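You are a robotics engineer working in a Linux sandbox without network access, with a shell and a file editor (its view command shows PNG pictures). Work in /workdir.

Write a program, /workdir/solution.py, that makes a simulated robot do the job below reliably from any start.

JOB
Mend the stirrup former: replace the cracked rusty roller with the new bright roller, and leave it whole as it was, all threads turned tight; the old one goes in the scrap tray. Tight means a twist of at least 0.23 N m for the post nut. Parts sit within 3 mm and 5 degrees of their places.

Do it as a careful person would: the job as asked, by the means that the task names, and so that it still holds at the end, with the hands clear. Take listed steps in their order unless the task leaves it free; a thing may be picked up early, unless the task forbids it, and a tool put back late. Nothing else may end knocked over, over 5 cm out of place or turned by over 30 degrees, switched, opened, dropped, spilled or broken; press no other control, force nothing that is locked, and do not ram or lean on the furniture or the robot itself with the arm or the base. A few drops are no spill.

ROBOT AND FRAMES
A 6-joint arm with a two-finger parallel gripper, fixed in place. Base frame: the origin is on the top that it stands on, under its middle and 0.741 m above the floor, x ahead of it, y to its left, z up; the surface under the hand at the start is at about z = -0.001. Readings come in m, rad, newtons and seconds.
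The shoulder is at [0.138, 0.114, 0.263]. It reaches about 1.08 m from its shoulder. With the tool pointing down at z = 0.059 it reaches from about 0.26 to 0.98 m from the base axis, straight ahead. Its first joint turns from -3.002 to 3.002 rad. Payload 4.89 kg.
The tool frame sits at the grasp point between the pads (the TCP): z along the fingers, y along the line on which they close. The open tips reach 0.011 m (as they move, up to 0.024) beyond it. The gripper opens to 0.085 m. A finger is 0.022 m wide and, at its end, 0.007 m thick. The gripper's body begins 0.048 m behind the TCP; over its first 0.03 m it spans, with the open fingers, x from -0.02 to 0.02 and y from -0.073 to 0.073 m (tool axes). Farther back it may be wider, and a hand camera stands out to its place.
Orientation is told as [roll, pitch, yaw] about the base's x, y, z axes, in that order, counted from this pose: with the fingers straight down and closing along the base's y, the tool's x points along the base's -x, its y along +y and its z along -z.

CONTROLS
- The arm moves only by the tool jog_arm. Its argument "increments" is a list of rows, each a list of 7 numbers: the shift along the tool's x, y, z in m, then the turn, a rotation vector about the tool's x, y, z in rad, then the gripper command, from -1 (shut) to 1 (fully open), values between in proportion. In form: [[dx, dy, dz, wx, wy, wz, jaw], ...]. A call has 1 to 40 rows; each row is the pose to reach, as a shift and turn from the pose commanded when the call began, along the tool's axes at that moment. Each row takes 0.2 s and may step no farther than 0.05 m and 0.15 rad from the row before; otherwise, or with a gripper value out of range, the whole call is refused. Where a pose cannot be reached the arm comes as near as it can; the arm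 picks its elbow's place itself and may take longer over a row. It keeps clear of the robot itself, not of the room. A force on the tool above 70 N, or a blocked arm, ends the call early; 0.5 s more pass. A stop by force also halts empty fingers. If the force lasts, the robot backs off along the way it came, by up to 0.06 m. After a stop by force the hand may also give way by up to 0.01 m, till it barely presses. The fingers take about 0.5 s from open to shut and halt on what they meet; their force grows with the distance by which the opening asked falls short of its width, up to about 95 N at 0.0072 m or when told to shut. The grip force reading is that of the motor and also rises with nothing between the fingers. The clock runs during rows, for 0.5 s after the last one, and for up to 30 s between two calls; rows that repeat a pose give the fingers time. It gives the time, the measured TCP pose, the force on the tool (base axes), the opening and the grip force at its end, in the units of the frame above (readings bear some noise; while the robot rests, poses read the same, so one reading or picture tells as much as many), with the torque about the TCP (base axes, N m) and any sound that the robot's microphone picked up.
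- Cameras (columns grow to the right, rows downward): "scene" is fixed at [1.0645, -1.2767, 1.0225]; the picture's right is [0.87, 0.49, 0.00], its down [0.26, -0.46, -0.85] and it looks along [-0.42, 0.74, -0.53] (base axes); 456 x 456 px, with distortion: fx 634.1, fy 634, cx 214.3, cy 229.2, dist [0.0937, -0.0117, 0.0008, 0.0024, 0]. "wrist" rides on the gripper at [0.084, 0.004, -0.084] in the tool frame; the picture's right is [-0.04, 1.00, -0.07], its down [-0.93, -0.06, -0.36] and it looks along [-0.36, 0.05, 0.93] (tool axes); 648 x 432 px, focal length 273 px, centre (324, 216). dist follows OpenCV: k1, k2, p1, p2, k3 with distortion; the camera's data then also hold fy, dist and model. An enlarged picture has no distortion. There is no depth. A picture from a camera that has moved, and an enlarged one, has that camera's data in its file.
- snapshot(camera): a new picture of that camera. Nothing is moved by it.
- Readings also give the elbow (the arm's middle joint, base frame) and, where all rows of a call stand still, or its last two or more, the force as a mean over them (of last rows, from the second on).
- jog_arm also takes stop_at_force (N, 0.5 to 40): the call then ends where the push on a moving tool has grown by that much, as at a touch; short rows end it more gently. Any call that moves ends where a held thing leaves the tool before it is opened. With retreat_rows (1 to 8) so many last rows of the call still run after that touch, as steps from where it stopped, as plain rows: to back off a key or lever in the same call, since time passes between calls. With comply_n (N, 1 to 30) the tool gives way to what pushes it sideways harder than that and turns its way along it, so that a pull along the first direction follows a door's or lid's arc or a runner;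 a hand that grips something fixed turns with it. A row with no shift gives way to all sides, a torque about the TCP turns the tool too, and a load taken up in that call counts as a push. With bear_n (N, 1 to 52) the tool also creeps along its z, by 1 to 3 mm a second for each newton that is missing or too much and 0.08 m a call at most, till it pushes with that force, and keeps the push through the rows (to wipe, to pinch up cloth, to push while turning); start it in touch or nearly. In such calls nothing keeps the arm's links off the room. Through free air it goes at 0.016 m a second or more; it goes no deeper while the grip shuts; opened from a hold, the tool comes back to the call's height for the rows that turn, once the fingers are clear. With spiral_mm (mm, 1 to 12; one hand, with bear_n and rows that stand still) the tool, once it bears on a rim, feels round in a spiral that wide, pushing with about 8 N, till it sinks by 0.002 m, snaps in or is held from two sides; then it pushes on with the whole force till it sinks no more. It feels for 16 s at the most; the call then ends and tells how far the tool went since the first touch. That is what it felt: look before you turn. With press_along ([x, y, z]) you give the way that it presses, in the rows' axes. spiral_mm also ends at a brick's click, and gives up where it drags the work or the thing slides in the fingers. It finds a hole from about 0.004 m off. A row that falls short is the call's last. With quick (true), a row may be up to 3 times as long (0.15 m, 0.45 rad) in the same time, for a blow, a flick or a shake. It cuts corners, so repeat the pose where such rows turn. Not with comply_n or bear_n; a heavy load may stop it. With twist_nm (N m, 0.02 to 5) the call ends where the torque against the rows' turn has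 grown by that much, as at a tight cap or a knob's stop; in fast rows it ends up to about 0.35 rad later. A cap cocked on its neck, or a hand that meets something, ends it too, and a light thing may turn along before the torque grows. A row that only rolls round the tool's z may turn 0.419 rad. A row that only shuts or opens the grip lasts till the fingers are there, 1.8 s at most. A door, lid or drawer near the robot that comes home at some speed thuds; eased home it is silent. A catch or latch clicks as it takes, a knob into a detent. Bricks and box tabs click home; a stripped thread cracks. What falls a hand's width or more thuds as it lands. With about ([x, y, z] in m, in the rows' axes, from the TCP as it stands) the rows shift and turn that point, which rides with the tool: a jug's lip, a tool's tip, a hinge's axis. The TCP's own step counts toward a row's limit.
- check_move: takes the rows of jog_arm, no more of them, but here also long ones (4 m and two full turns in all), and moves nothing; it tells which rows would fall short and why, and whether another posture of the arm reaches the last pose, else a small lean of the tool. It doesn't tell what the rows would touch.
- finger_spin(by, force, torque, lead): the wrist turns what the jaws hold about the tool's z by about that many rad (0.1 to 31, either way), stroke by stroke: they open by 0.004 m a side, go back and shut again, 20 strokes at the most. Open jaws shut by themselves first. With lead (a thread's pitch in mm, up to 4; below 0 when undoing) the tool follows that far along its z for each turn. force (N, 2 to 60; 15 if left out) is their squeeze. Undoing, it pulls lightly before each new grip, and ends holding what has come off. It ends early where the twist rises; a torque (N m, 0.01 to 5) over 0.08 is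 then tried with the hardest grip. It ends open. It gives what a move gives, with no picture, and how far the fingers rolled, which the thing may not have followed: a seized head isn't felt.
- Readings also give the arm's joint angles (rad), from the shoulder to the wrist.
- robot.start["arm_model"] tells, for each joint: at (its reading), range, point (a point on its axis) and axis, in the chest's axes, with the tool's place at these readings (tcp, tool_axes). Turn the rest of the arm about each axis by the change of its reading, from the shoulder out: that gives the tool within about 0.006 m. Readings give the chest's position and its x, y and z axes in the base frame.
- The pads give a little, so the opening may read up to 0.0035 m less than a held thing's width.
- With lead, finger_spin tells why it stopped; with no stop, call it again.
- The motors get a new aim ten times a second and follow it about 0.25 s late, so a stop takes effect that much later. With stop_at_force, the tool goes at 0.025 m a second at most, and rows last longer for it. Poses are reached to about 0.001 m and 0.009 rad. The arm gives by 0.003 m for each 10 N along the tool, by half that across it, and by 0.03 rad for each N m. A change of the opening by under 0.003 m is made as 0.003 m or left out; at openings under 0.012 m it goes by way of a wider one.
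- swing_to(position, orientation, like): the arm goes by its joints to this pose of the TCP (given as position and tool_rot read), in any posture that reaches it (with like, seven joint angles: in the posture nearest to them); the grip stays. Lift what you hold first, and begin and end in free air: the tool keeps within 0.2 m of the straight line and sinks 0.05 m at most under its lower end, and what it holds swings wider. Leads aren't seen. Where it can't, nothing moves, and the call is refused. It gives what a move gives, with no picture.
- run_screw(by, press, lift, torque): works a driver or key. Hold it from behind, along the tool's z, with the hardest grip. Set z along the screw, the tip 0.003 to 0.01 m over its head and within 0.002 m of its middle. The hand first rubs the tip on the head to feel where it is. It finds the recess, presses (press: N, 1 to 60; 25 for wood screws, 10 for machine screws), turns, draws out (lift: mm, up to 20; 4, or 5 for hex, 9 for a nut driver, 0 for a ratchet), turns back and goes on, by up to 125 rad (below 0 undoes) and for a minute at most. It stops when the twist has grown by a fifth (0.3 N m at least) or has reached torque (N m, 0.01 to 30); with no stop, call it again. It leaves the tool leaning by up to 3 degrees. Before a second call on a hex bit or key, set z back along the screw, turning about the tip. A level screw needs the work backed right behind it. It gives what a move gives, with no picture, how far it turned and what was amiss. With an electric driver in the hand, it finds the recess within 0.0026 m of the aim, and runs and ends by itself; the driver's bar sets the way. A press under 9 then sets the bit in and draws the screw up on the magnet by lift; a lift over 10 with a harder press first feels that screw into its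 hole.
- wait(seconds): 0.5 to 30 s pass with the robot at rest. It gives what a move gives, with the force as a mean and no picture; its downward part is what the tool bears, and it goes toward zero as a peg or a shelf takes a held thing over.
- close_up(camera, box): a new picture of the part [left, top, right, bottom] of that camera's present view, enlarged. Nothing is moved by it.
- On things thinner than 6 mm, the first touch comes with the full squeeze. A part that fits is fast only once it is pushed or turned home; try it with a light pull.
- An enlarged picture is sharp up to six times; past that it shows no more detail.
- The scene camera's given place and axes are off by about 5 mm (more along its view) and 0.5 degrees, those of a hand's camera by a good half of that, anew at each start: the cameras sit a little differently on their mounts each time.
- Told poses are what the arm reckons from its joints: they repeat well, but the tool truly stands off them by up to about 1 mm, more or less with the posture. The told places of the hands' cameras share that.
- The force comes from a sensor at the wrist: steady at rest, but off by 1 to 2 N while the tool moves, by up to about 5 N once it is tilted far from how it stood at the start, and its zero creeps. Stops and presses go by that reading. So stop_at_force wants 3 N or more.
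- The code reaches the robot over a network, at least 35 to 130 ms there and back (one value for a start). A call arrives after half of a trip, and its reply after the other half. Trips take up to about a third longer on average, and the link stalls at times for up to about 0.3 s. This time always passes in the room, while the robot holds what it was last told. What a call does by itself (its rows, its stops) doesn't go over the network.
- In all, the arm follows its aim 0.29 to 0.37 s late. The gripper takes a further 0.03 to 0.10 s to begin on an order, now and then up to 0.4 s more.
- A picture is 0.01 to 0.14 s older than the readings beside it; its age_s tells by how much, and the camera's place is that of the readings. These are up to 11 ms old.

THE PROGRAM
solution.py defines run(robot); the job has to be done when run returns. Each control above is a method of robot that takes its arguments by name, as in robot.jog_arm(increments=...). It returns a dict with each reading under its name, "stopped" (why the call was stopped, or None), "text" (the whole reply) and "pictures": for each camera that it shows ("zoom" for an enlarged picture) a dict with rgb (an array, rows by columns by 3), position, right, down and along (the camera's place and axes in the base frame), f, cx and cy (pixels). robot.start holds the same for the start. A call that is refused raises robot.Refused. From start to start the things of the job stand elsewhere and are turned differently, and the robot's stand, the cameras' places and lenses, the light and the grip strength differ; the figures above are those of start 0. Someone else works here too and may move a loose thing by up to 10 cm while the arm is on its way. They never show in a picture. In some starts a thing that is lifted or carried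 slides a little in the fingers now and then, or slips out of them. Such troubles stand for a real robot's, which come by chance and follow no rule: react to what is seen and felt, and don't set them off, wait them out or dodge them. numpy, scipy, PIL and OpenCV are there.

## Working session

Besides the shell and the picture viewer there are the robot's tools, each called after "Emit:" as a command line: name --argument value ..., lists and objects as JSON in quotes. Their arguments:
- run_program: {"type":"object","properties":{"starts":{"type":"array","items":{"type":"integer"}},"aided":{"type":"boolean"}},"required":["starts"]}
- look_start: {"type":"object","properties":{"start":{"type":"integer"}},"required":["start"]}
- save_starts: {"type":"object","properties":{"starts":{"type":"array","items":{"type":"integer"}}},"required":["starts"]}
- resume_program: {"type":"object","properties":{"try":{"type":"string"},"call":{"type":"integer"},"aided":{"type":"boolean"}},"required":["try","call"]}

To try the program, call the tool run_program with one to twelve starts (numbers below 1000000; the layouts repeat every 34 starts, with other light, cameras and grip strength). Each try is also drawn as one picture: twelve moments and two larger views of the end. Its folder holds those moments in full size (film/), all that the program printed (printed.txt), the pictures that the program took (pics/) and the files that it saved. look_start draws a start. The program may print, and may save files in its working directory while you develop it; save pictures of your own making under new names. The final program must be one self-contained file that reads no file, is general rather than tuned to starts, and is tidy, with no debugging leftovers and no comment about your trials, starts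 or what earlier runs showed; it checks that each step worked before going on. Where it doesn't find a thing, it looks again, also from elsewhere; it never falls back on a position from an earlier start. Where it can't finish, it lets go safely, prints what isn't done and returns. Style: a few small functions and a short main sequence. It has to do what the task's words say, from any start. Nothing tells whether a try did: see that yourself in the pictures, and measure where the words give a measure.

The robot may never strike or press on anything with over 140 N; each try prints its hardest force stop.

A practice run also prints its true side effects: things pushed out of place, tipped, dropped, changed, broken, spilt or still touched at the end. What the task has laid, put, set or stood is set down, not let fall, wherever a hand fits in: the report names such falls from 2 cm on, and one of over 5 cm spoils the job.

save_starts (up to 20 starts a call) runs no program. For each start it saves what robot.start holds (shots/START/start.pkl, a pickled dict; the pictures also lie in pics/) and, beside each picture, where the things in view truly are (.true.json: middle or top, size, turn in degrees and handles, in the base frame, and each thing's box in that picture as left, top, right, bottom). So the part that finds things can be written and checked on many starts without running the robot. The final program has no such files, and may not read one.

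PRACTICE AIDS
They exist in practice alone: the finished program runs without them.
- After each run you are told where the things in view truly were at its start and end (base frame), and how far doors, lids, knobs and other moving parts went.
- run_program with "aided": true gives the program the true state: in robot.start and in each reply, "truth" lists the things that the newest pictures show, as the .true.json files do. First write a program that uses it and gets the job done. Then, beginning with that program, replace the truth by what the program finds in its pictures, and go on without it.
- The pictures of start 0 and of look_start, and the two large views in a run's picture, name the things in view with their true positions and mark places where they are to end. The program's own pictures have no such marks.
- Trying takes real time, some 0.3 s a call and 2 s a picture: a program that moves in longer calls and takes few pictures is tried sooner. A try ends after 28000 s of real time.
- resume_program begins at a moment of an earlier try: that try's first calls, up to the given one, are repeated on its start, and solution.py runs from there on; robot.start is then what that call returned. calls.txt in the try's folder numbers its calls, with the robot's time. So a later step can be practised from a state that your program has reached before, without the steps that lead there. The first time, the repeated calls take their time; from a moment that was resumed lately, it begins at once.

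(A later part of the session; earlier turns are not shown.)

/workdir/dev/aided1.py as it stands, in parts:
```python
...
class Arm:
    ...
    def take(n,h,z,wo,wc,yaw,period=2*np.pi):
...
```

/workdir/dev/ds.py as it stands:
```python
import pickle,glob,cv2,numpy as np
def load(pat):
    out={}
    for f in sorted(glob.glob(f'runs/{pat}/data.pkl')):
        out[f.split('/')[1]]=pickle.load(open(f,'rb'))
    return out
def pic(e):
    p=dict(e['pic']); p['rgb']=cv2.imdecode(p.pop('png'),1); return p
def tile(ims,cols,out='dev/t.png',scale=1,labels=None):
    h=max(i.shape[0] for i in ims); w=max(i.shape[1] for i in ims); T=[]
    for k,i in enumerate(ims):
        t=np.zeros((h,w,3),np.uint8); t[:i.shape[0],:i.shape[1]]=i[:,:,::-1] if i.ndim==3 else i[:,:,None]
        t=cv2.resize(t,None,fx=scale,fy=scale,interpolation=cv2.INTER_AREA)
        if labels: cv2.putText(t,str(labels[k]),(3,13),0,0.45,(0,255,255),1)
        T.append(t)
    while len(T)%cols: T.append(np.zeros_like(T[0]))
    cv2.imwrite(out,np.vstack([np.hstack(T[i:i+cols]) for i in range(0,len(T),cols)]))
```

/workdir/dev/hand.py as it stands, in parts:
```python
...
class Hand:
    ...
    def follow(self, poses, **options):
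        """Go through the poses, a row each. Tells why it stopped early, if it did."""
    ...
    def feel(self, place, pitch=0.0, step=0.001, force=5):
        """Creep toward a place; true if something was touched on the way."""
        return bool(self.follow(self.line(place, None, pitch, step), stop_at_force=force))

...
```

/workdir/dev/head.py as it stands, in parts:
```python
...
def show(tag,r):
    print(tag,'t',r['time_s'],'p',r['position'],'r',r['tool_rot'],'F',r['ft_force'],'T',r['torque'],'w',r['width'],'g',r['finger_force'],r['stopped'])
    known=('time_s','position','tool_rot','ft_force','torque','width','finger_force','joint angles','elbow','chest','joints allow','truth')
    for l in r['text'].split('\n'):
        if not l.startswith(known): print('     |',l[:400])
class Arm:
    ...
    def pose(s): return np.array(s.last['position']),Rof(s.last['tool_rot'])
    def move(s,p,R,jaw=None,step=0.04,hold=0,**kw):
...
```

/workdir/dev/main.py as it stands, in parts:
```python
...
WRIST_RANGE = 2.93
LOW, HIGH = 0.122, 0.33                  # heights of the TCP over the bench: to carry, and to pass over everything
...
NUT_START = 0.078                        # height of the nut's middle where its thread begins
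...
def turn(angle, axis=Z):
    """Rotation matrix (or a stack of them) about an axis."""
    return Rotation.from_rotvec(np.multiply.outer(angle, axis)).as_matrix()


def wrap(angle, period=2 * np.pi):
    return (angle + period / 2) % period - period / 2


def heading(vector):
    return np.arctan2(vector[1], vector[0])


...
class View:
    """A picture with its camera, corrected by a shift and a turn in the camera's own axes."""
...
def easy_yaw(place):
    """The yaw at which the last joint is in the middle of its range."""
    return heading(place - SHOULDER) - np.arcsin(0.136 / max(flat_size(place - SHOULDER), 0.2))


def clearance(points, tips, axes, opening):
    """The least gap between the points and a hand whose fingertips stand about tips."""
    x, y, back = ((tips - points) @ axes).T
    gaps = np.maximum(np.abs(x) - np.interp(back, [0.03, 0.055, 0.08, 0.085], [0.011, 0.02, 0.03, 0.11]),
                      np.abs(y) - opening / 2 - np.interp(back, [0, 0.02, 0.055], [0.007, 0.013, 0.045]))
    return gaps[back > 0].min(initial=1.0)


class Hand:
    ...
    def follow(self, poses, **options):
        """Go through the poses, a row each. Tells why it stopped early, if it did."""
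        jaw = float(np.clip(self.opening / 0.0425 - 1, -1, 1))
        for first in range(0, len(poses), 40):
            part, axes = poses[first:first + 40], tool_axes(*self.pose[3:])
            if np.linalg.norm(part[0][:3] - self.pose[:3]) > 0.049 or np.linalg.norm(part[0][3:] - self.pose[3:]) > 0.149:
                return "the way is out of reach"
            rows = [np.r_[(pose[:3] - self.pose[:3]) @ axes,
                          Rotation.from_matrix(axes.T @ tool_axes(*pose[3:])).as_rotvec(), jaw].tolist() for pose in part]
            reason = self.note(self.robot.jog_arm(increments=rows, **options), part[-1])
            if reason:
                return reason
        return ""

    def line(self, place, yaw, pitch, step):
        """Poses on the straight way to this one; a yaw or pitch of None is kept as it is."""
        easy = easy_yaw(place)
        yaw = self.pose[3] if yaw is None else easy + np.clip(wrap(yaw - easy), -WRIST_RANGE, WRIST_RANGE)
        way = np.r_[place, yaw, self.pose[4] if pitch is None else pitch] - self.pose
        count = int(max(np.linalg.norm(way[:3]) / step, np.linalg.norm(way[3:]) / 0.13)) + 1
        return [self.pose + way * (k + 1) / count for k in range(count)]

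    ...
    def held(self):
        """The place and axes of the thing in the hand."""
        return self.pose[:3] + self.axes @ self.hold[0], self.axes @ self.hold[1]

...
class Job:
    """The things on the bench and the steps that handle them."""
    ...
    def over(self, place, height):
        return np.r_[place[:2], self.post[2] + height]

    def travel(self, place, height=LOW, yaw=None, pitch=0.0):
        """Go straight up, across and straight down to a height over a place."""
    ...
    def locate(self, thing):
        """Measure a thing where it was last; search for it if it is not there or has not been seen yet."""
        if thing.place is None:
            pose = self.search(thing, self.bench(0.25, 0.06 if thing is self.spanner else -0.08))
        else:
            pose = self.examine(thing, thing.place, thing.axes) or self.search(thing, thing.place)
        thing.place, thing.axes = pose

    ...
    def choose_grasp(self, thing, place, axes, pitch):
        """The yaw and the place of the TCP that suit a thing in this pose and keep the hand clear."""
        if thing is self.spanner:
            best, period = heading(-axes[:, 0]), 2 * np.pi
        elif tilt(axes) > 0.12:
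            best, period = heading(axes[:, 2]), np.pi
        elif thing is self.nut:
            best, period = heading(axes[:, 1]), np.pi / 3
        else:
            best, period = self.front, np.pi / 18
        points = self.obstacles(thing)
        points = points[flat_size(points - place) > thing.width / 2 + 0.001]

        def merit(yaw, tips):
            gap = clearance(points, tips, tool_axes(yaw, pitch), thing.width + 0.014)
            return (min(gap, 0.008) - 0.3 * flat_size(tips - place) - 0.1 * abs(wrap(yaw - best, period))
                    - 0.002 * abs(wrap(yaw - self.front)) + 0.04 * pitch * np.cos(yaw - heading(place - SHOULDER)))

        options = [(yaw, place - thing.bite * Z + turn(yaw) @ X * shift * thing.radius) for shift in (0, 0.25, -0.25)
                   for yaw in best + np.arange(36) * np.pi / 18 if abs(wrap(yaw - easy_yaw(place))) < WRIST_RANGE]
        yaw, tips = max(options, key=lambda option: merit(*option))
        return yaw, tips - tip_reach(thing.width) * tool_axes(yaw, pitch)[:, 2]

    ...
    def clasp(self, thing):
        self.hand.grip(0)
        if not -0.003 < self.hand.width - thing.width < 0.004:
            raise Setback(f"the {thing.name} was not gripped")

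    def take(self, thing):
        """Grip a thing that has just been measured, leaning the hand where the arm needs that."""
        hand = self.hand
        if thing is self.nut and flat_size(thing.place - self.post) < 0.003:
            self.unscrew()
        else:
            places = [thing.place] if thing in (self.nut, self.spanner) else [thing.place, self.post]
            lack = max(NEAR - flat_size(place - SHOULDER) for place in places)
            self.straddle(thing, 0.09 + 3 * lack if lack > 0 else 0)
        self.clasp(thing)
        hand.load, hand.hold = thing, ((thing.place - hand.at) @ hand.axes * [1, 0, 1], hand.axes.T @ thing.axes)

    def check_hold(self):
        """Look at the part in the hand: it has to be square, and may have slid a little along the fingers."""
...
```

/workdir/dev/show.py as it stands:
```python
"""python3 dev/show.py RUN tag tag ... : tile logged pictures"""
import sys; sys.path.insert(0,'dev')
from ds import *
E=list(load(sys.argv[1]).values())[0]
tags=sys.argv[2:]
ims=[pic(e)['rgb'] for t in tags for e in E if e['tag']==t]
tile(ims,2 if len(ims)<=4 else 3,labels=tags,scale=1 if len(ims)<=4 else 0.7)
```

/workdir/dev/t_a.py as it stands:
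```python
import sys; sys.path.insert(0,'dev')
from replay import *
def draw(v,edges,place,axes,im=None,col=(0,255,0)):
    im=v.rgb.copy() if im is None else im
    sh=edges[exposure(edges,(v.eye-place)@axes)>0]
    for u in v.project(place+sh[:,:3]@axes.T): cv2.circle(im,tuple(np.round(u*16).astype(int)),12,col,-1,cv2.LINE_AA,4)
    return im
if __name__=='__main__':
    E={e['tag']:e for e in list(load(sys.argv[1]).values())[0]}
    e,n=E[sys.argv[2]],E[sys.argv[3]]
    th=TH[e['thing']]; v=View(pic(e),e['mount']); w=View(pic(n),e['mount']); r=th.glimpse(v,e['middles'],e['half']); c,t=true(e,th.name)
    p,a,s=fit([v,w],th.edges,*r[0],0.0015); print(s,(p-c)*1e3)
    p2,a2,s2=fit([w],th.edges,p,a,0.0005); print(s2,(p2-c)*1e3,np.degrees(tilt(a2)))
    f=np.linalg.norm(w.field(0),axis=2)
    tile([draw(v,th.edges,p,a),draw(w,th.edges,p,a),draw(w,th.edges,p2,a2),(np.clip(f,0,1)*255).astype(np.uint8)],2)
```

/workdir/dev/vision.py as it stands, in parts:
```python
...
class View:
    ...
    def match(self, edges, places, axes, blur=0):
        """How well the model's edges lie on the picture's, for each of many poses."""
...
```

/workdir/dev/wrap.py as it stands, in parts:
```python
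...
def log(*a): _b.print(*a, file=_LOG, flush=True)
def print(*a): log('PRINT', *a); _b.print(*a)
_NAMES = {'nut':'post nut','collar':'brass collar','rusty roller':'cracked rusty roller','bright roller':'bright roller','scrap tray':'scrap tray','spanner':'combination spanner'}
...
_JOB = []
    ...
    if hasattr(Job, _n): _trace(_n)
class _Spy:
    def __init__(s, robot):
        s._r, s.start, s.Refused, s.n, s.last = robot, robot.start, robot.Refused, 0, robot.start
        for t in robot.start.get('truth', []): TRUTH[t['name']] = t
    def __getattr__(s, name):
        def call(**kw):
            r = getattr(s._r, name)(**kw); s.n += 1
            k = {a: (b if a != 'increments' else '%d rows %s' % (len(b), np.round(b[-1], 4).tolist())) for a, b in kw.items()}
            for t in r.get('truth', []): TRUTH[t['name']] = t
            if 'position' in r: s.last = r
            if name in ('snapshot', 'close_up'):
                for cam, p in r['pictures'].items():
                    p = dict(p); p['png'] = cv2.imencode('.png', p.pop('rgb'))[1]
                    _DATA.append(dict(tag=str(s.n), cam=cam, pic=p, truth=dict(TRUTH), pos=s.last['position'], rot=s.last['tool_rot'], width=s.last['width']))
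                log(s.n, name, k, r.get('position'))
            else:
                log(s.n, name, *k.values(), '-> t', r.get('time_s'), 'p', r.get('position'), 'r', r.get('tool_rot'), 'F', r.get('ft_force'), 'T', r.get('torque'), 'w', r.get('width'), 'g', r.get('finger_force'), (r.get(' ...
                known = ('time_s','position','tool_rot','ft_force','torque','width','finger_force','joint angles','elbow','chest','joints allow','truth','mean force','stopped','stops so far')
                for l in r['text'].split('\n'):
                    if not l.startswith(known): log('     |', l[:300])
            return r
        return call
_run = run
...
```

```bash
cd /workdir && cat > dev/ed.py <<'EOF'
"""tiny helper: with ed() as rep: rep(old,new)"""
from contextlib import contextmanager
@contextmanager
def ed(path='dev/main.py'):
    box=[open(path).read()]
    def rep(a,b):
        assert box[0].count(a)==1,(a,box[0].count(a))
        box[0]=box[0].replace(a,b)
    yield rep
    open(path,'w').write(box[0])
EOF
python3 - <<'EOF'
import sys; sys.path.insert(0,'dev')
from ed import ed
with ed() as rep:
    rep('''def clearance(points''','''def reachable_yaw(yaw, place):
    """The nearest yaw that the last joint's range allows at a place."""
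    return easy_yaw(place) + np.clip(wrap(yaw - easy_yaw(place)), -WRIST_RANGE, WRIST_RANGE)


def clearance(points''')
    rep('''        easy = easy_yaw(place)
        yaw = self.pose[3] if yaw is None else easy + np.clip(wrap(yaw - easy), -WRIST_RANGE, WRIST_RANGE)
''','''        yaw = self.pose[3] if yaw is None else reachable_yaw(yaw, place)
''')
    rep('''                   for yaw in best + np.arange(36) * np.pi / 18 if abs(wrap(yaw - easy_yaw(place))) < WRIST_RANGE]
''','''                   for yaw in reachable_yaw(best + np.arange(36) * np.pi / 18, place)]
''')
    rep('''        self.clasp(thing)
        hand.load, hand.hold''','''        self.clasp(thing)
        if thing is self.spanner:                   # the fingers have swung it into line
            thing.axes = turn(hand.pose[3] - heading(-thing.axes[:, 0])) @ thing.axes
        hand.load, hand.hold''')
with ed('dev/wrap.py') as rep:
    rep('''class _Spy:
''','''_STATES = {}
_persist = Job.persist
def _p(self, step, tries=6):
    if tries == 6:
        st = {k: (dict(place=v.place, axes=v.axes) if isinstance(v, Thing) else v) for k, v in vars(self).items() if k not in ('robot', 'hand')}
        st['spots'] = np.array(st['spots'])[:3000]
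        first = self.hand.first; pic = dict(first[0].picture); pic['rgb'] = pic['rgb'].shape
        st['hand'] = dict(opening=self.hand.opening, mount=self.hand.mount, first=(pic, first[1], first[2]))
        _STATES[self.robot.n] = _pk.dumps(st); log('STATE', self.robot.n)
        _pk.dump(_STATES, open('states.pkl', 'wb'))
    return _persist(self, step, tries)
Job.persist = _p
def _restore(robot, blob):
    import base64
    st = _pk.loads(base64.b64decode(blob)); h = st.pop('hand')
    pic = h['first'][0]; pic['rgb'] = np.zeros(pic['rgb'], np.uint8)
    robot.start = dict(robot.wait(seconds=0.5), pictures=dict(wrist=pic))
    job = Job(robot)
    job.hand.first, job.hand.opening, job.hand.mount = (View(pic), *h['first'][1:]), h['opening'], h['mount']
    for k, v in st.items():
        if isinstance(v, dict): vars(getattr(job, k)).update(v)
        else: setattr(job, k, v)
    _JOB[:] = [job]
    return job
def _truth(robot, *names):
    robot.snapshot(camera='wrist'); robot.snapshot(camera='scene')
    for n in names: t = TRUTH[_NAMES[n]]; print('TRUE', n, np.round((np.array(t['centre']) - _JOB[0].post)*1e3, 1), 'yaw', t['yaw'], 'tilt', t['tilt'])
class _Spy:
''')
    rep("""cv2.imencode('.png', p.pop('rgb'))[1]""","""cv2.imencode('.jpg', p.pop('rgb'), [cv2.IMWRITE_JPEG_QUALITY, 98, cv2.IMWRITE_JPEG_SAMPLING_FACTOR, cv2.IMWRITE_JPEG_SAMPLING_FACTOR_444])[1]""")
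EOF
cat > dev/build.py <<'EOF'
"""python3 dev/build.py main wrap [exp] [RUN:CALL]  -> solution.py ; RUN:CALL embeds the job state saved there as _BLOB"""
import sys,re,pickle,base64
src=''
for f in sys.argv[1:]:
    if ':' in f:
        r,n=f.split(':'); src+='\n_BLOB = %r\n'%base64.b64encode(pickle.load(open(f'runs/{r}/states.pkl','rb'))[int(n)])
    else: src+=open('dev/'+f+'.py').read()
open('solution.py','w').write(src)
EOF
python3 -c "import cv2; print(cv2.__version__, cv2.IMWRITE_JPEG_SAMPLING_FACTOR_444)"; python3 dev/build.py main wrap; sed -n 78,84p runs/022_start12/calls.txt; grep -n "^8[01] " runs/022_start12/log.txt | cut -c1-120
for r in 8 12 23; do awk '/> fit_on/{f=1} f' runs/022_start$r/log.txt | grep -A4 HELD | cut -c1-215| sed 's/jog_arm//'; done
```

```text
4.12.0 1118481
78 104.2 s jog_arm
79 104.3 s close_up
80 107.8 s jog_arm
81 108.9 s jog_arm
82 112.5 s jog_arm
83 115.1 s jog_arm
84 116.2 s jog_arm
114:80 jog_arm 13 rows [-0.0003, 0.0016, -0.0, 0.0006, -0.0005, -1.6507, -0.2235] -> t 107.8 p [0.6885, -0.2268, 0.1829]
115:81 jog_arm 2 rows [-0.0001, 0.0001, 0.063, 0.0, 0.0, 0.0, -0.2235] -> t 108.9 p [0.6878, -0.2272, 0.1203] r [0.007, 
  HELD bright roller [ 0.23 -0.   19.53] fit [ 0.4   0.17 19.92] score 0.60 err [-0.84  0.19 -0.5 ] tilt 0.4 (true 0)
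263  1 rows [-0.0001, 0.0, 0.0, 0.0, 0.0, 0.0, -1.0] -> t 592.2 p [0.3427, -0.0749, 0.119] r [0.002, -0.002, 0.723] F [-0.1, 0.3, -3.3] T [-0.05, 0.01, 0.02] w 0.046 g 29.4 
264  30 rows [0.0001, 0.0001, 0.0595, 0.0, 0.0, 0.0, -1.0] 5 -> t 598.9 p [0.343, -0.0749, 0.06] r [0.004, -0.002, 0.723] F [0.1, 0.4, -2.7] T [-0.1, 0.02, 0.01] w 0.046 g 29.6 
265  13 rows [0.0001, 0.0001, 0.0121, 0.0, 0.0, 0.0, -1.0] 5 -> t 601.6 p [0.3428, -0.075, 0.0538] r [0.003, -0.002, 0.721] F [-0.1, 0.5, -2.9] T [-0.08, -0.01, 0.02] w 0.046 g 29.8 stopped in row 11: the for
266  1 rows [0.0, 0.0, 0.0, 0.0, 0.0, 0.0, 0.4118] -> t 602.8 p [0.3428, -0.075, 0.0538] r [0.002, -0.002, 0.723] F [-0.1, 0.4, 0.1] T [-0.08, -0.03, 0.01] w 0.0605 g 0.1 
--
  HELD collar [ 0.12  0.   20.27] fit [-0.38  0.03 21.01] score 0.67 err [ 0.03  0.14 -0.17] tilt 0.3 (true 0)
286  1 rows [-0.0002, -0.0, 0.0001, 0.0, 0.0, 0.0, -1.0] -> t 630.6 p [0.342, -0.0749, 0.1192] r [0.002, 0.004, 0.725] F [0.0, -0.1, -0.9] T [-0.02, 0.02, 0.02] w 0.0359 g 29.7 
287  18 rows [-0.0002, -0.0, 0.0358, 0.0, 0.0, 0.0, -1.0] 5 -> t 634.9 p [0.3425, -0.0747, 0.083] r [0.002, 0.004, 0.725] F [0.5, 0.5, -0.6] T [-0.1, 0.07, 0.0] w 0.0359 g 29.6 
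288  12 rows [-0.0, 0.0, 0.0119, 0.0, 0.0, 0.0, -1.0] 5 -> t 637.2 p [0.3425, -0.0747, 0.078] r [0.002, 0.004, 0.725] F [0.8, 0.1, -0.2] T [-0.06, 0.07, 0.0] w 0.0359 g 30.2 stopped in row 8: the force on the
289  1 rows [0.0, 0.0, 0.0, 0.0, 0.0, 0.0, 0.1741] -> t 638.3 p [0.3424, -0.0746, 0.0776] r [0.002, 0.004, 0.725] F [0.2, 0.2, 0.0] T [-0.04, 0.03, 0.0] w 0.0504 g 0.0 
--
  HELD nut [-0.35 -0.   23.31] fit [-1.16 -0.09 24.77] score 0.47 err [-0.52  0.43  0.72] tilt 0.7 (true 0)
309  1 rows [0.0003, -0.0, 0.0, 0.0, 0.0, 0.0, -1.0] -> t 664.4 p [0.3426, -0.0753, 0.1192] r [0.007, 0.005, 0.524] F [0.2, 0.2, 0.1] T [-0.05, 0.03, 0.0] w 0.0168 g 29.6 
310  8 rows [0.0, 0.0001, 0.0147, 0.0, 0.0, 0.0, -1.0] 5 -> t 666.7 p [0.3425, -0.075, 0.1041] r [0.005, 0.005, 0.524] F [0.5, 0.4, 0.6] T [-0.08, 0.07, 0.01] w 0.0168 g 29.2 
311  12 rows [0.0, 0.0, 0.0119, 0.0, 0.0, 0.0, -1.0] 5 -> t 668.5 p [0.3422, -0.0754, 0.1003] r [0.007, 0.007, 0.524] F [0.6, -0.2, 0.3] T [-0.13, 0.07, 0.02] w 0.0168 g 30.0 stopped in row 6: the force on th
312 finger_spin 12.566370614359172 25 0.4 1.5 -> t 710.6 p [0.3426, -0.0752, 0.0969] r [-0.003, 0.011, -2.615] F [0.0, 0.7, 0.0] T [-0.13, 0.01, 0.0] w 0.026 g 0.0 
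  HELD bright roller [-0.06  0.   19.74] fit [-0.35  0.03 19.94] score 0.64 err [ 0.59 -1.39  1.39] tilt 0.1 (true 0)
214  1 rows [0.0001, -0.0, -0.0001, 0.0, 0.0, 0.0, -1.0] -> t 517.5 p [0.4306, -0.0632, 0.1198] r [-0.002, 0.0, 0.707] F [1.2, -0.8, -2.7] T [0.11, 0.18, 0.03] w 0.0461 g 71.9 
215  30 rows [0.0001, -0.0, 0.0592, 0.0, 0.0, 0.0, -1.0] 5 -> t 524.3 p [0.431, -0.0632, 0.0607] r [-0.002, 0.0, 0.707] F [1.1, 0.1, -2.4] T [-0.01, 0.18, 0.02] w 0.0461 g 71.9 
216  12 rows [0.0001, 0.0, 0.012, 0.0, 0.0, 0.0, -1.0] 5 -> t 526.5 p [0.4312, -0.0635, 0.0553] r [-0.002, 0.0, 0.707] F [1.2, -0.1, -2.4] T [0.0, 0.2, 0.02] w 0.0461 g 71.8 stopped in row 8: the force on the
217  1 rows [0.0, 0.0, 0.0, 0.0, 0.0, 0.0, 0.4141] -> t 527.7 p [0.4313, -0.0636, 0.0554] r [-0.002, -0.002, 0.707] F [1.4, 0.0, -0.1] T [-0.02, 0.23, 0.02] w 0.06 g 0.1 
--
  HELD collar [-0.04  0.   19.98] fit [-0.15 -0.03 20.2 ] score 0.65 err [-0.34 -0.45  1.18] tilt 0.0 (true 0)
237  1 rows [0.0001, 0.0001, -0.0, 0.0, 0.0, 0.0, -1.0] -> t 556.0 p [0.4308, -0.0634, 0.1197] r [-0.002, -0.002, 0.707] F [0.9, -0.5, -1.2] T [0.06, 0.14, 0.03] w 0.036 g 72.2 
238  18 rows [0.0001, 0.0, 0.0359, 0.0, 0.0, 0.0, -1.0] 5 -> t 560.4 p [0.4307, -0.0635, 0.0844] r [-0.002, -0.002, 0.707] F [0.8, -0.1, -0.5] T [0.02, 0.14, 0.03] w 0.036 g 72.1 
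239  13 rows [0.0, 0.0, 0.012, 0.0, 0.0, 0.0, -1.0] 5 -> t 563.1 p [0.4307, -0.0632, 0.078] r [-0.002, -0.002, 0.707] F [1.1, 0.1, 0.7] T [-0.03, 0.19, 0.02] w 0.036 g 72.8 stopped in row 11: the force on the
240  1 rows [0.0, 0.0, 0.0, 0.0, 0.0, 0.0, 0.1765] -> t 564.3 p [0.4307, -0.0632, 0.078] r [-0.002, -0.002, 0.707] F [1.1, 0.1, 0.3] T [-0.02, 0.18, 0.03] w 0.0496 g 0.0 
--
  HELD nut [-0.53  0.   22.22] fit [-1.38 -0.28 23.98] score 0.45 err [ 0.11 -1.05  2.  ] tilt 1.2 (true 0)
260  1 rows [0.0007, -0.0001, 0.0, 0.0, 0.0, 0.0, -1.0] -> t 591.1 p [0.4303, -0.0643, 0.1201] r [-0.002, -0.002, 0.519] F [0.9, -0.2, -0.5] T [0.02, 0.14, 0.02] w 0.0168 g 72.2 
261  8 rows [-0.0, 0.0001, 0.0157, 0.0, 0.0, 0.0, -1.0] 5 -> t 593.6 p [0.4304, -0.0642, 0.1042] r [-0.002, -0.002, 0.52] F [1.1, 0.0, -0.3] T [-0.03, 0.17, 0.03] w 0.0168 g 72.6 
262  12 rows [0.0, 0.0001, 0.012, 0.0, 0.0, 0.0, -1.0] 5 -> t 595.3 p [0.4303, -0.0638, 0.1005] r [0.0, -0.002, 0.52] F [1.1, 0.2, -0.1] T [-0.01, 0.22, 0.03] w 0.0168 g 72.8 stopped in row 6: the force on th
263  3 rows [0.0, 0.0, 0.0, 0.0, 0.0, 0.0, -1.0] 10 4 -> t 600.5 p [0.4302, -0.0637, 0.1005] r [-0.005, -0.009, 0.524] F [1.6, -0.1, 0.9] T [-0.07, 0.19, 0.02] w 0.0168 g 72.8 stopped in row 3: it sank and be
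  HELD bright roller [ 0.04  0.   18.3 ] fit [-0.43  0.26 18.58] score 0.62 err [-0.33 -0.27  0.3 ] tilt 0.3 (true 0)
223  1 rows [0.0, 0.0, -0.0001, 0.0, 0.0, 0.0, -1.0] -> t 518.7 p [0.3639, -0.5662, 0.1134] r [-0.004, -0.002, -3.065] F [0.4, -0.3, -4.8] T [0.01, 0.09, -0.01] w 0.046 g 29.9 
224  31 rows [-0.0001, 0.0, 0.0605, 0.0, 0.0, 0.0, -1.0] 5 -> t 525.6 p [0.3638, -0.5661, 0.0526] r [-0.004, -0.002, -3.065] F [-0.2, -0.4, -5.1] T [0.02, -0.01, 0.0] w 0.046 g 29.0 
225  12 rows [-0.0, 0.0, 0.0119, 0.0, 0.0, 0.0, -1.0] 5 -> t 528.0 p [0.364, -0.5662, 0.0481] r [-0.004, -0.002, -3.065] F [0.3, -0.2, -2.6] T [0.03, 0.05, 0.0] w 0.046 g 29.8 stopped in row 9: the force on t
226  1 rows [0.0, 0.0, 0.0, 0.0, 0.0, 0.0, 0.4118] -> t 529.1 p [0.364, -0.5662, 0.0481] r [-0.004, -0.002, -3.065] F [1.0, -0.2, 0.2] T [0.04, 0.16, 0.0] w 0.0604 g 0.1 
--
  HELD collar [-0.37  0.   19.95] fit [ 0.09  0.24 20.22] score 0.65 err [-0.74 -0.09 -1.16] tilt 0.1 (true 0)
246  1 rows [0.0004, 0.0002, 0.0001, 0.0, 0.0, 0.0, -1.0] -> t 555.9 p [0.3646, -0.5665, 0.114] r [-0.005, 0.002, -3.065] F [0.8, -0.2, -0.8] T [0.04, 0.14, -0.01] w 0.0361 g 29.2 
247  19 rows [-0.0002, -0.0, 0.0361, 0.0, 0.0, 0.0, -1.0] 5 -> t 560.4 p [0.3638, -0.5667, 0.0783] r [-0.005, 0.002, -3.065] F [0.0, -0.5, 0.3] T [0.06, 0.03, 0.01] w 0.0361 g 29.9 
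248  13 rows [0.0, -0.0001, 0.0121, 0.0, 0.0, 0.0, -1.0] 5 -> t 563.1 p [0.3638, -0.5669, 0.0715] r [-0.005, 0.002, -3.065] F [-0.5, -0.3, 0.3] T [0.01, -0.05, 0.02] w 0.0361 g 29.2 stopped in row 11: the for
249  1 rows [0.0, 0.0, 0.0, 0.0, 0.0, 0.0, 0.1788] -> t 564.2 p [0.3638, -0.5669, 0.0714] r [-0.005, 0.002, -3.065] F [0.1, -0.3, 0.4] T [0.03, 0.03, 0.01] w 0.0502 g 0.0 
--
  HELD nut [ 0.08  0.   21.64] fit [-0.51  0.25 22.94] score 0.39 err [-0.19 -0.19  0.23] tilt 0.2 (true 0)
269  1 rows [-0.0002, 0.0, 0.0002, 0.0, 0.0, 0.0, -1.0] -> t 589.9 p [0.3635, -0.567, 0.1134] r [-0.005, 0.002, -2.618] F [0.8, 0.0, -0.1] T [0.0, 0.13, 0.01] w 0.0167 g 30.0 
270  9 rows [0.0, -0.0001, 0.0163, 0.0, 0.0, 0.0, -1.0] 5 -> t 592.4 p [0.3628, -0.5665, 0.0974] r [-0.005, 0.002, -2.618] F [0.3, -0.4, 0.2] T [0.04, 0.07, 0.02] w 0.0167 g 29.6 
271  13 rows [0.0001, 0.0001, 0.012, 0.0, 0.0, 0.0, -1.0] 5 -> t 594.1 p [0.363, -0.5668, 0.0939] r [-0.005, 0.0, -2.618] F [0.4, -0.8, -0.5] T [-0.02, 0.02, 0.01] w 0.0167 g 29.7 stopped in row 5: the force 
272  3 rows [0.0, 0.0, 0.0, 0.0, 0.0, 0.0, -1.0] 10 4 -> t 599.8 p [0.3629, -0.5666, 0.0935] r [0.005, 0.004, -2.616] F [0.8, -0.4, 0.6] T [0.03, 0.12, 0.0] w 0.0167 g 29.7 stopped in row 3: it sank and bears
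```

Emit:
run_program --starts '[5,1,11]' --aided true

```text
start 5: the program ran to its end; ended at 728 s after 248 calls; force stops 0; side effects: none; picture: runs/023_start5/film.png
truly, at the start (base frame, m): bright roller middle [0.366, -0.353, 0.01], turned 81.0 degrees; brass collar middle [0.346, -0.587, 0.054], turned 96.0 degrees; post nut middle [0.346, -0.587, 0.064], turned 96.0 degrees; cracked rusty roller middle [0.346, -0.587, 0.032], turned 96.0 degrees; mend tray top [0.501, -0.349, -0.002], turned 107.0 degrees; scrap tray middle [0.501, -0.349, 0.012], turned 107.0 degrees; stirrup former lever middle [0.332, -0.68, 0.013], turned to 0.0 degrees (shut 0.0, open 100.0); combination spanner middle [0.228, -0.293, 0.013], turned 79.0 degrees; leaflet middle [0.018, -0.614, 0.127], turned 90.0 degrees
truly, at the end (base frame, m): bright roller middle [0.346, -0.587, 0.032], turned 81.0 degrees; brass collar middle [0.346, -0.587, 0.054], turned -33.0 degrees; post nut middle [0.346, -0.587, 0.064], turned -65.0 degrees; cracked rusty roller middle [0.497, -0.348, 0.014], turned 98.0 degrees; mend tray top [0.501, -0.349, -0.002], turned 107.0 degrees; stirrup former lever middle [0.332, -0.68, 0.013], turned to 0.0 degrees (shut 0.0, open 100.0); leaflet middle [0.018, -0.614, 0.127], turned 90.0 degrees; scrap tray middle [0.501, -0.349, 0.012], turned 107.0 degrees; combination spanner middle [0.228, -0.293, 0.013], turned 79.0 degrees
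truly, parts that move: stirrup former lever turns from 0 (shut) to 100 (open) degrees: 0 at the start, 0 to 0 on the way, 0 at the end
The former is mended.

start 1: the program ran to its end; ended at 728 s after 235 calls; force stops 0; side effects: none; picture: runs/023_start1/film.png
truly, at the start (base frame, m): bright roller middle [0.564, -0.189, 0.014], turned 57.0 degrees; brass collar middle [0.439, -0.054, 0.058], turned -40.0 degrees; post nut middle [0.439, -0.054, 0.068], turned -40.0 degrees; cracked rusty roller middle [0.439, -0.054, 0.035], turned -40.0 degrees; mend tray top [0.515, -0.334, 0.002], turned -48.0 degrees; stirrup former lever middle [0.384, 0.022, 0.017], turned to 0.0 degrees (shut 0.0, open 100.0); leaflet middle [0.773, 0.028, 0.13], turned -47.0 degrees
truly, at the end (base frame, m): bright roller middle [0.44, -0.054, 0.035], turned 57.0 degrees; brass collar middle [0.44, -0.053, 0.058], turned -34.0 degrees; post nut middle [0.439, -0.054, 0.068], turned -78.0 degrees; cracked rusty roller middle [0.516, -0.332, 0.018], turned -40.0 degrees; mend tray top [0.515, -0.334, 0.002], turned -48.0 degrees; stirrup former lever middle [0.384, 0.022, 0.017], turned to 0.0 degrees (shut 0.0, open 100.0); leaflet middle [0.773, 0.028, 0.13], turned -47.0 degrees; scrap tray middle [0.515, -0.334, 0.015], turned -48.0 degrees
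truly, parts that move: stirrup former lever turns from 0 (shut) to 100 (open) degrees: 0 at the start, 0 to 0 on the way, 0 at the end
Setback: the collar slipped out of the fingers.
The former is mended.

start 11: the program ran to its end; ended at 705 s after 246 calls; force stops 0; side effects: none; picture: runs/023_start11/film.png
truly, at the start (base frame, m): bright roller middle [0.485, -0.48, 0.008], turned 14.0 degrees; brass collar middle [0.313, -0.61, 0.052], turned 91.0 degrees; post nut middle [0.313, -0.61, 0.062], turned 91.0 degrees; cracked rusty roller middle [0.313, -0.61, 0.029], turned 91.0 degrees; mend tray top [0.363, -0.291, -0.004], turned 100.0 degrees; scrap tray middle [0.363, -0.291, 0.009], turned 100.0 degrees; combination spanner middle [0.216, -0.328, 0.01], turned 79.0 degrees; leaflet middle [0.022, -0.553, 0.124], turned 78.0 degrees
truly, at the end (base frame, m): bright roller middle [0.313, -0.61, 0.029], turned 15.0 degrees; brass collar middle [0.313, -0.61, 0.052], turned 115.0 degrees; post nut middle [0.313, -0.61, 0.062], turned 163.0 degrees; cracked rusty roller middle [0.362, -0.29, 0.012], turned 91.0 degrees; mend tray top [0.363, -0.291, -0.004], turned 100.0 degrees; stirrup former lever middle [0.292, -0.701, 0.011], turned to 0.0 degrees (shut 0.0, open 100.0); leaflet middle [0.022, -0.553, 0.124], turned 78.0 degrees; combination spanner middle [0.216, -0.328, 0.01], turned 79.0 degrees
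truly, parts that move: stirrup former lever turns from 0 (shut) to 100 (open) degrees: 0 at the start, 0 to 0 on the way, 0 at the end
The former is mended.
```

```bash
cd /workdir && cat > dev/sum.py <<'EOF'
"""compact summary of logged runs: python3 dev/sum.py PATTERN"""
import sys,glob,re,numpy as np
for f in sorted(glob.glob(f'runs/{sys.argv[1]}/log.txt')):
    L=open(f).read().split('\n'); sc={}; false=[]; er=[]
    for l in L:
        m=re.match(r'  EXAMINE (.*) (low|high) (True|False) score (\S+) err \[(.*?)\] tilt (\S+)',l)
        if m:
            e=np.array(m[5].split(),float)
            if np.linalg.norm(e)<12: 
                sc.setdefault(m[1],[]).append(float(m[4]))
                if m[2]=='low' and m[1] not in('scrap tray','spanner'): er.append(np.r_[np.hypot(*e[:2]),e[2],float(m[6])])
            elif m[3]=='True': false.append((m[1],m[2],m[4]))
    er=np.array(er)
    print('==',f.split('/')[1],'min scores',{k[:6]:min(v) for k,v in sc.items()},'xy<=%.1f z %.1f..%.1f tilt<=%.1f'%(er[:,0].max(),er[:,1].min(),er[:,1].max(),er[:,2].max()) if len(er) else '','false',false)
    for l in L:
        if 'HELD nut' in l or 'Setback' in l or 'Gave' in l or 'out of reach' in l or 'JAW' in l or 'sound' in l or ' 10 4 ->' in l: print('   ',l[:150] if ' 10 4 ->' not in l else l[:4]+l[l.find(' g '):][:170])
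EOF
python3 dev/sum.py "02[23]_*"; grep STATE runs/023_start5/log.txt | tr '\n' ' '; grep -B6 -A12 Setback runs/023_start1/log.txt | cut -c1-240
```

```text
== 022_start12 min scores {'scrap ': 0.54, 'bright': 0.56, 'nut': 0.58, 'spanne': 0.43, 'collar': 0.57, 'rusty ': 0.47} xy<=1.4 z 0.4..2.1 tilt<=1.9 false []
      JAW [(np.float64(0.56), np.float64(0.5)), (np.float64(0.63), np.float64(1.6))]
      HELD nut [-0.53  0.   22.22] fit [-1.38 -0.28 23.98] score 0.45 err [ 0.11 -1.05  2.  ] tilt 1.2 (true 0)
    263  g 72.8 stopped in row 3: it sank and bears again, or is held from two sides; the commanded pose is now the measured one
== 022_start23 min scores {'scrap ': 0.52, 'bright': 0.46, 'nut': 0.45, 'spanne': 0.42, 'collar': 0.57, 'rusty ': 0.44} xy<=1.6 z -1.7..0.4 tilt<=3.1 false []
      JAW [(np.float64(0.51), np.float64(3.0)), (np.float64(0.59), np.float64(4.8))]
      HELD nut [ 0.08  0.   21.64] fit [-0.51  0.25 22.94] score 0.39 err [-0.19 -0.19  0.23] tilt 0.2 (true 0)
    272  g 29.7 stopped in row 3: it sank and bears again, or is held from two sides; the commanded pose is now the measured one
== 022_start8 min scores {'scrap ': 0.53, 'bright': 0.56, 'nut': 0.55, 'spanne': 0.42, 'collar': 0.56, 'rusty ': 0.51} xy<=1.8 z -0.0..1.0 tilt<=1.3 false []
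      JAW [(np.float64(0.53), np.float64(3.6)), (np.float64(0.47), np.float64(5.5))]
    PRINT Setback: the spanner did not go onto the nut.
      JAW [(np.float64(0.58), np.float64(3.3)), (np.float64(0.57), np.float64(2.2))]
      HELD nut [-0.35 -0.   23.31] fit [-1.16 -0.09 24.77] score 0.47 err [-0.52  0.43  0.72] tilt 0.7 (true 0)
== 023_start1 min scores {'scrap ': 0.5, 'bright': 0.51, 'nut': 0.53, 'collar': 0.53, 'rusty ': 0.41} xy<=1.8 z -1.8..0.1 tilt<=1.2 false []
    PRINT Setback: the collar slipped out of the fingers.
      HELD nut [-0.32 -0.   22.04] fit [ 0.58 -0.01 21.62] score 0.42 err [-0.01  0.85 -0.37] tilt 0.8 (true 0)
== 023_start11 min scores {'scrap ': 0.61, 'bright': 0.52, 'nut': 0.52, 'collar': 0.5, 'rusty ': 0.36} xy<=1.9 z -0.7..1.9 tilt<=5.3 false []
      HELD nut [ 0.18  0.   21.71] fit [-1.95  0.37 23.76] score 0.48 err [1.4  0.01 2.22] tilt 2.5 (true 0)
    216  g 48.5 stopped in row 3: it sank and bears again, or is held from two sides; the commanded pose is now the measured one
== 023_start5 min scores {'scrap ': 0.65, 'bright': 0.48, 'nut': 0.45, 'collar': 0.59, 'rusty ': 0.53} xy<=1.2 z -0.5..0.6 tilt<=2.9 false []
      HELD nut [-0.45  0.   22.53] fit [-0.91  0.29 23.01] score 0.46 err [-0.57  0.45 -0.03] tilt 1.7 (true 0)
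STATE 0 STATE 5 STATE 18 STATE 48 STATE 60 STATE 87 STATE 109 STATE 143 STATE 166 STATE 189 STATE 245 STATE 246 97 jog_arm 1 rows [0.0, 0.0, 0.0, 0.0, 0.0, 0.0, -1.0] -> t 321.2 p [0.4401, -0.0534, 0.0776] r [0.002, 0.0, 0.883] F [-0.7, -0.5, 0.8] T [0.03, -0.11, 0.01] w 0.036 g 80.4 
> put [ 0.31 -0.18  0.  ]
98 jog_arm 4 rows [0.0, 0.0, -0.0423, 0.0, 0.0, 0.0, -1.0] -> t 322.8 p [0.4395, -0.0531, 0.1194] r [0.004, 0.0, 0.883] F [-0.5, 0.0, -0.7] T [0.0, -0.09, -0.01] w 0.036 g 80.7 
99 jog_arm 7 rows [0.1812, 0.0132, -0.0001, -0.0, 0.0, 0.0031, -1.0] -> t 325.1 p [0.3144, -0.1844, 0.12] r [0.002, 0.0, 0.879] F [0.0, 0.1, -0.7] T [-0.03, -0.02, 0.0] w 0.036 g 80.5 
100 jog_arm 1 rows [0.0001, -0.0001, 0.0001, 0.0, 0.0, 0.0, -1.0] -> t 326.1 p [0.3142, -0.185, 0.1196] r [0.002, -0.003, 0.875] F [-0.3, 0.3, -0.6] T [-0.06, -0.05, 0.0] w 0.036 g 80.4 
101 jog_arm 23 rows [-0.0, -0.0, 0.0896, 0.0, 0.0, 0.0, -1.0] 5 -> t 330.9 p [0.315, -0.1845, 0.0359] r [0.003, -0.003, 0.875] F [-0.3, -0.1, 0.4] T [0.01, -0.03, 0.01] w 0.0 g 62.1 stopped in row 22: the held thing left the tool; the comma
PRINT Setback: the collar slipped out of the fingers.
102 jog_arm 1 rows [0.0, 0.0, 0.0, 0.0, 0.0, 0.0, -0.6706] -> t 332.1 p [0.3151, -0.1845, 0.0357] r [0.003, -0.003, 0.875] F [-0.2, -0.2, 0.5] T [0.02, -0.01, 0.01] w 0.014 g 0.0 
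> park collar
103 jog_arm 6 rows [-0.0005, 0.0, -0.1538, 0.0, 0.0, 0.0, -0.6706] -> t 334.1 p [0.3149, -0.1847, 0.1897] r [0.002, -0.002, 0.875] F [-0.4, -0.7, -0.2] T [0.08, -0.08, -0.01] w 0.014 g 0.2 
104 jog_arm 3 rows [-0.0003, -0.0927, 0.0, -0.0, 0.0028, -0.0034, -0.6706] -> t 335.5 p [0.3867, -0.2445, 0.189] r [0.005, -0.002, 0.874] F [-0.3, 0.2, 0.0] T [-0.04, -0.05, 0.01] w 0.014 g 0.0 
105 close_up {'camera': 'wrist', 'box': [338, 133, 493, 237]} None
  GLIMPSE collar half 0.025 [0.65 0.09 0.09] [0.39 0.16 0.15] 1 err [ 1.09  0.58 -0.22] tilt 0.0 (true 0) warm 0.59 0.4s
106 jog_arm 3 rows [-0.0001, 0.0928, 0.0, -0.0, 0.0004, -0.0009, -0.6706] -> t 337.5 p [0.3152, -0.1847, 0.1895] r [0.0, -0.003, 0.875] F [0.2, -0.4, 0.3] T [0.06, 0.01, -0.01] w 0.014 g 0.1 
107 jog_arm 2 rows [0.0, 0.0001, 0.0699, 0.0, 0.0, 0.0, -0.6706] -> t 338.7 p [0.3146, -0.1842, 0.1201] r [0.005, -0.004, 0.876] F [-0.1, 0.2, 1.1] T [-0.05, -0.03, 0.0] w 0.014 g 0.1 
108 close_up {'camera': 'wrist', 'box': [256, 148, 374, 226]} None
  EXAMINE collar low True score 0.60 err [ 0.96  1.23 -1.77] tilt 1.2 (true 0)
STATE 108
> scrap
```

```bash
cd /workdir && for r in 023_start11 023_start1 022_start23; do grep -B6 "EXAMINE rusty" runs/$r/log.txt | grep -v jog_arm | cut -c1-150; done
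```

```text
128 close_up {'camera': 'wrist', 'box': [106, 91, 312, 229]} None
  GLIMPSE rusty roller half 0.025 [0.57 0.28 0.16] [0.57 0.55 0.43] 1 err [ 1.28 -0.21  1.14] tilt 0.0 (true 0) warm 0.40 0.4s
131 close_up {'camera': 'wrist', 'box': [213, 122, 417, 258]} None
  EXAMINE rusty roller low True score 0.36 err [0.76 0.24 0.8 ] tilt 1.8 (true 0)
--
144 close_up {'camera': 'wrist', 'box': [118, 89, 312, 218]} None
  GLIMPSE rusty roller half 0.025 [0.64 0.28 0.12] [0.64 0.64 0.44] 1 err [ 1.11 -0.86  0.93] tilt 0.0 (true 0) warm 0.38 0.4s
147 close_up {'camera': 'wrist', 'box': [223, 116, 411, 241]} None
  EXAMINE rusty roller low True score 0.57 err [ 0.15  0.05 -0.65] tilt 0.6 (true 0)
117 close_up {'camera': 'wrist', 'box': [323, 122, 492, 235]} None
  GLIMPSE rusty roller half 0.025 [0.47 0.18 0.15] [0.22 0.21 0.19] 1 err [ 0.95  0.63 -0.07] tilt 0.0 (true 0) warm 0.21 0.5s
120 close_up {'camera': 'wrist', 'box': [231, 146, 400, 260]} None
  EXAMINE rusty roller low True score 0.41 err [ 0.86  1.33 -1.27] tilt 0.3 (true 0)
--
133 close_up {'camera': 'wrist', 'box': [322, 117, 482, 224]} None
  GLIMPSE rusty roller half 0.025 [0.54 0.53 0.14] [0.51 0.51 0.39] 1 err [ 0.57 -0.64  0.74] tilt 0.0 (true 0) warm 0.22 0.4s
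136 close_up {'camera': 'wrist', 'box': [237, 143, 395, 248]} None
  EXAMINE rusty roller low True score 0.52 err [ 0.4  -0.38 -0.17] tilt 0.0 (true 0)
184 close_up {'camera': 'wrist', 'box': [86, 108, 309, 256]} None
  GLIMPSE rusty roller half 0.025 [0.56 0.25 0.16] [0.56 0.56 0.56] 1 err [ 0.4  -1.04  1.13] tilt 0.0 (true 0) warm 0.39 0.4s
187 close_up {'camera': 'wrist', 'box': [207, 149, 426, 295]} None
  EXAMINE rusty roller low True score 0.44 err [-0.1  -0.78  0.39] tilt 0.1 (true 0)
--
200 close_up {'camera': 'wrist', 'box': [100, 104, 308, 243]} None
  GLIMPSE rusty roller half 0.025 [0.63 0.24 0.17] [0.63 0.6  0.43] 1 err [ 0.12 -1.37  0.62] tilt 0.0 (true 0) warm 0.39 0.4s
203 close_up {'camera': 'wrist', 'box': [215, 143, 415, 276]} None
  EXAMINE rusty roller low True score 0.54 err [-0.67 -0.76 -0.78] tilt 0.3 (true 0)
```

```bash
cd /workdir && python3 dev/t_a.py 023_start11 128 131
```

```text
0.3655931719090619 [0.67 0.36 0.57]
0.4491513312396537 [0.29 0.33 0.6 ] 0.27002204556475695
```

View /workdir/dev/t.png

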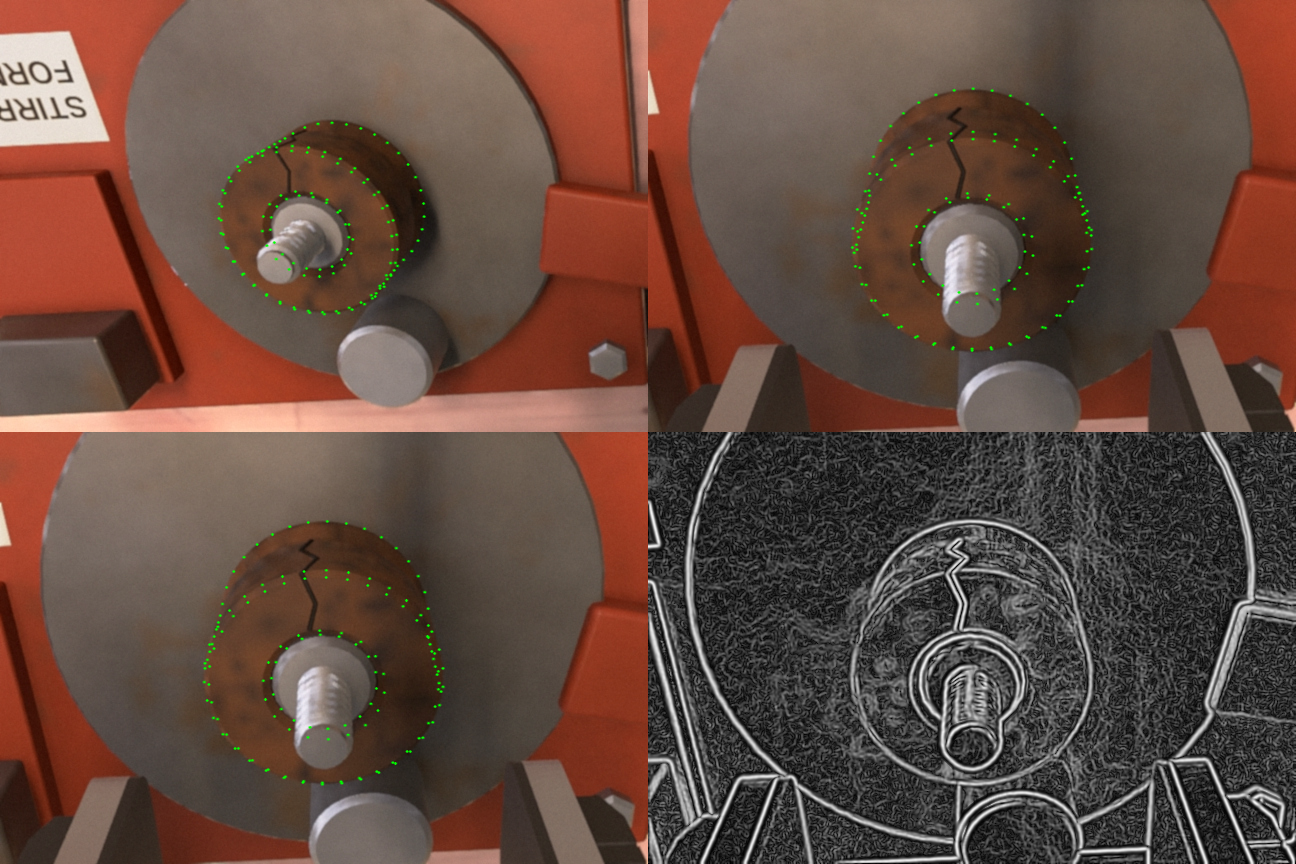

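```bash
cd /workdir && cat > dev/warm.py <<'EOF'
import sys,glob,re,numpy as np
for f in sorted(glob.glob(f'runs/{sys.argv[1]}/log.txt')):
    W={}
    for l in open(f):
        m=re.match(r'  GLIMPSE (.*?) half .* err \[(.*?)\].* warm (\S+)',l)
        if m and np.hypot(*np.array(m[2].split(),float)[:2])<8: W.setdefault(m[1][:6],[]).append(float(m[3]))
    if W: print(f.split('/')[1].ljust(12),'nut0 %.2f'%W['nut'][0] if 'nut' in W else '','  '.join('%s %.2f..%.2f'%(k,min(W[k]),max(W[k])) for k in sorted(W)))
EOF
python3 dev/warm.py "0*"
```

```text
014_start0   nut0 0.01 bright 0.01..0.07  collar 0.56..0.58  nut 0.01..0.16  rusty  0.26..0.29  scrap  -0.05..0.09
014_start8   nut0 -0.05 bright -0.04..0.02  nut -0.05..-0.04  scrap  -0.12..-0.01  spanne -0.02..0.11
020_start0   nut0 0.00 bright 0.01..0.07  collar 0.55..0.57  nut -0.01..0.07  rusty  0.26..0.29  scrap  -0.05..0.09
021_start19  nut0 0.06 bright 0.03..0.10  collar 0.60..0.61  nut 0.06..0.08  rusty  0.32..0.35  scrap  -0.02..0.12
021_start8   nut0 -0.05 bright -0.04..0.02  nut -0.06..-0.05  scrap  -0.12..-0.00  spanne 0.06..0.24
022_start12  nut0 0.04 bright 0.03..0.10  collar 0.57..0.60  nut 0.03..0.07  rusty  0.28..0.29  scrap  0.00..0.10  spanne 0.20..0.24
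022_start23  nut0 0.10 bright 0.03..0.11  collar 0.69..0.71  nut 0.09..0.10  rusty  0.39..0.39  scrap  0.07..0.13  spanne 0.19..0.21
022_start8   nut0 -0.05 bright -0.06..0.02  collar 0.69..0.70  nut -0.06..-0.01  rusty  0.23..0.26  scrap  -0.13..-0.01  spanne 0.08..0.12
023_start1   nut0 -0.02 bright -0.02..0.05  collar 0.59..0.61  nut -0.02..0.03  rusty  0.21..0.22  scrap  -0.09..0.04
023_start11  nut0 0.07 bright 0.04..0.09  collar 0.60..0.61  nut 0.07..0.08  rusty  0.38..0.40  scrap  0.01..0.04
023_start5   nut0 0.00 bright 0.00..0.00  collar 0.47..0.51  nut 0.00..0.00  rusty  0.29..0.34  scrap  0.02..0.04
```

```bash
cd /workdir && cat > dev/expA.py <<'EOF'

def _run(robot):
    job = _restore(robot, _BLOB); hand, nut = job.hand, job.nut
    job.locate(nut); job.take(nut)
    job.travel(job.post, LOW, job.choose_grasp(nut, job.over(job.post, NUT_START), np.eye(3), 0)[0])
    job.check_hold()
    goal = hand.pose[:3] + job.over(job.post, NUT_START) - hand.held()[0]
    def state(tag):
        robot.snapshot(camera='wrist'); t = TRUTH['post nut']
        return '%s tool %s nut %s t%s' % (tag, np.round((hand.at - goal) @ ax * 1e3, 1), np.round((np.array(t['centre']) - job.post) @ ax * 1e3, 1), t['tilt'])
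    ax = turn(hand.pose[3])
    for dx, dy in [(0,0),(1,0),(-1,0),(2,0),(-2,0),(3,0),(0,1),(0,-1),(0,2),(0,-2),(0,-3),(4,0)]:
        p = goal + ax @ [dx*1e-3, dy*1e-3, 0]
        hand.move(np.r_[hand.pose[:2], goal[2] + 0.007], step=0.004); hand.move(p + 0.007 * Z)
        hand.feel(p - 0.006 * Z); a = state('')
        r = hand.follow([hand.pose] * 3, bear_n=10, spiral_mm=4)
        print(dx, dy, a, state('| spiral'), r[18:60])
EOF
python3 dev/build.py main wrap expA 023_start5:189
```

```text
(no output)
```

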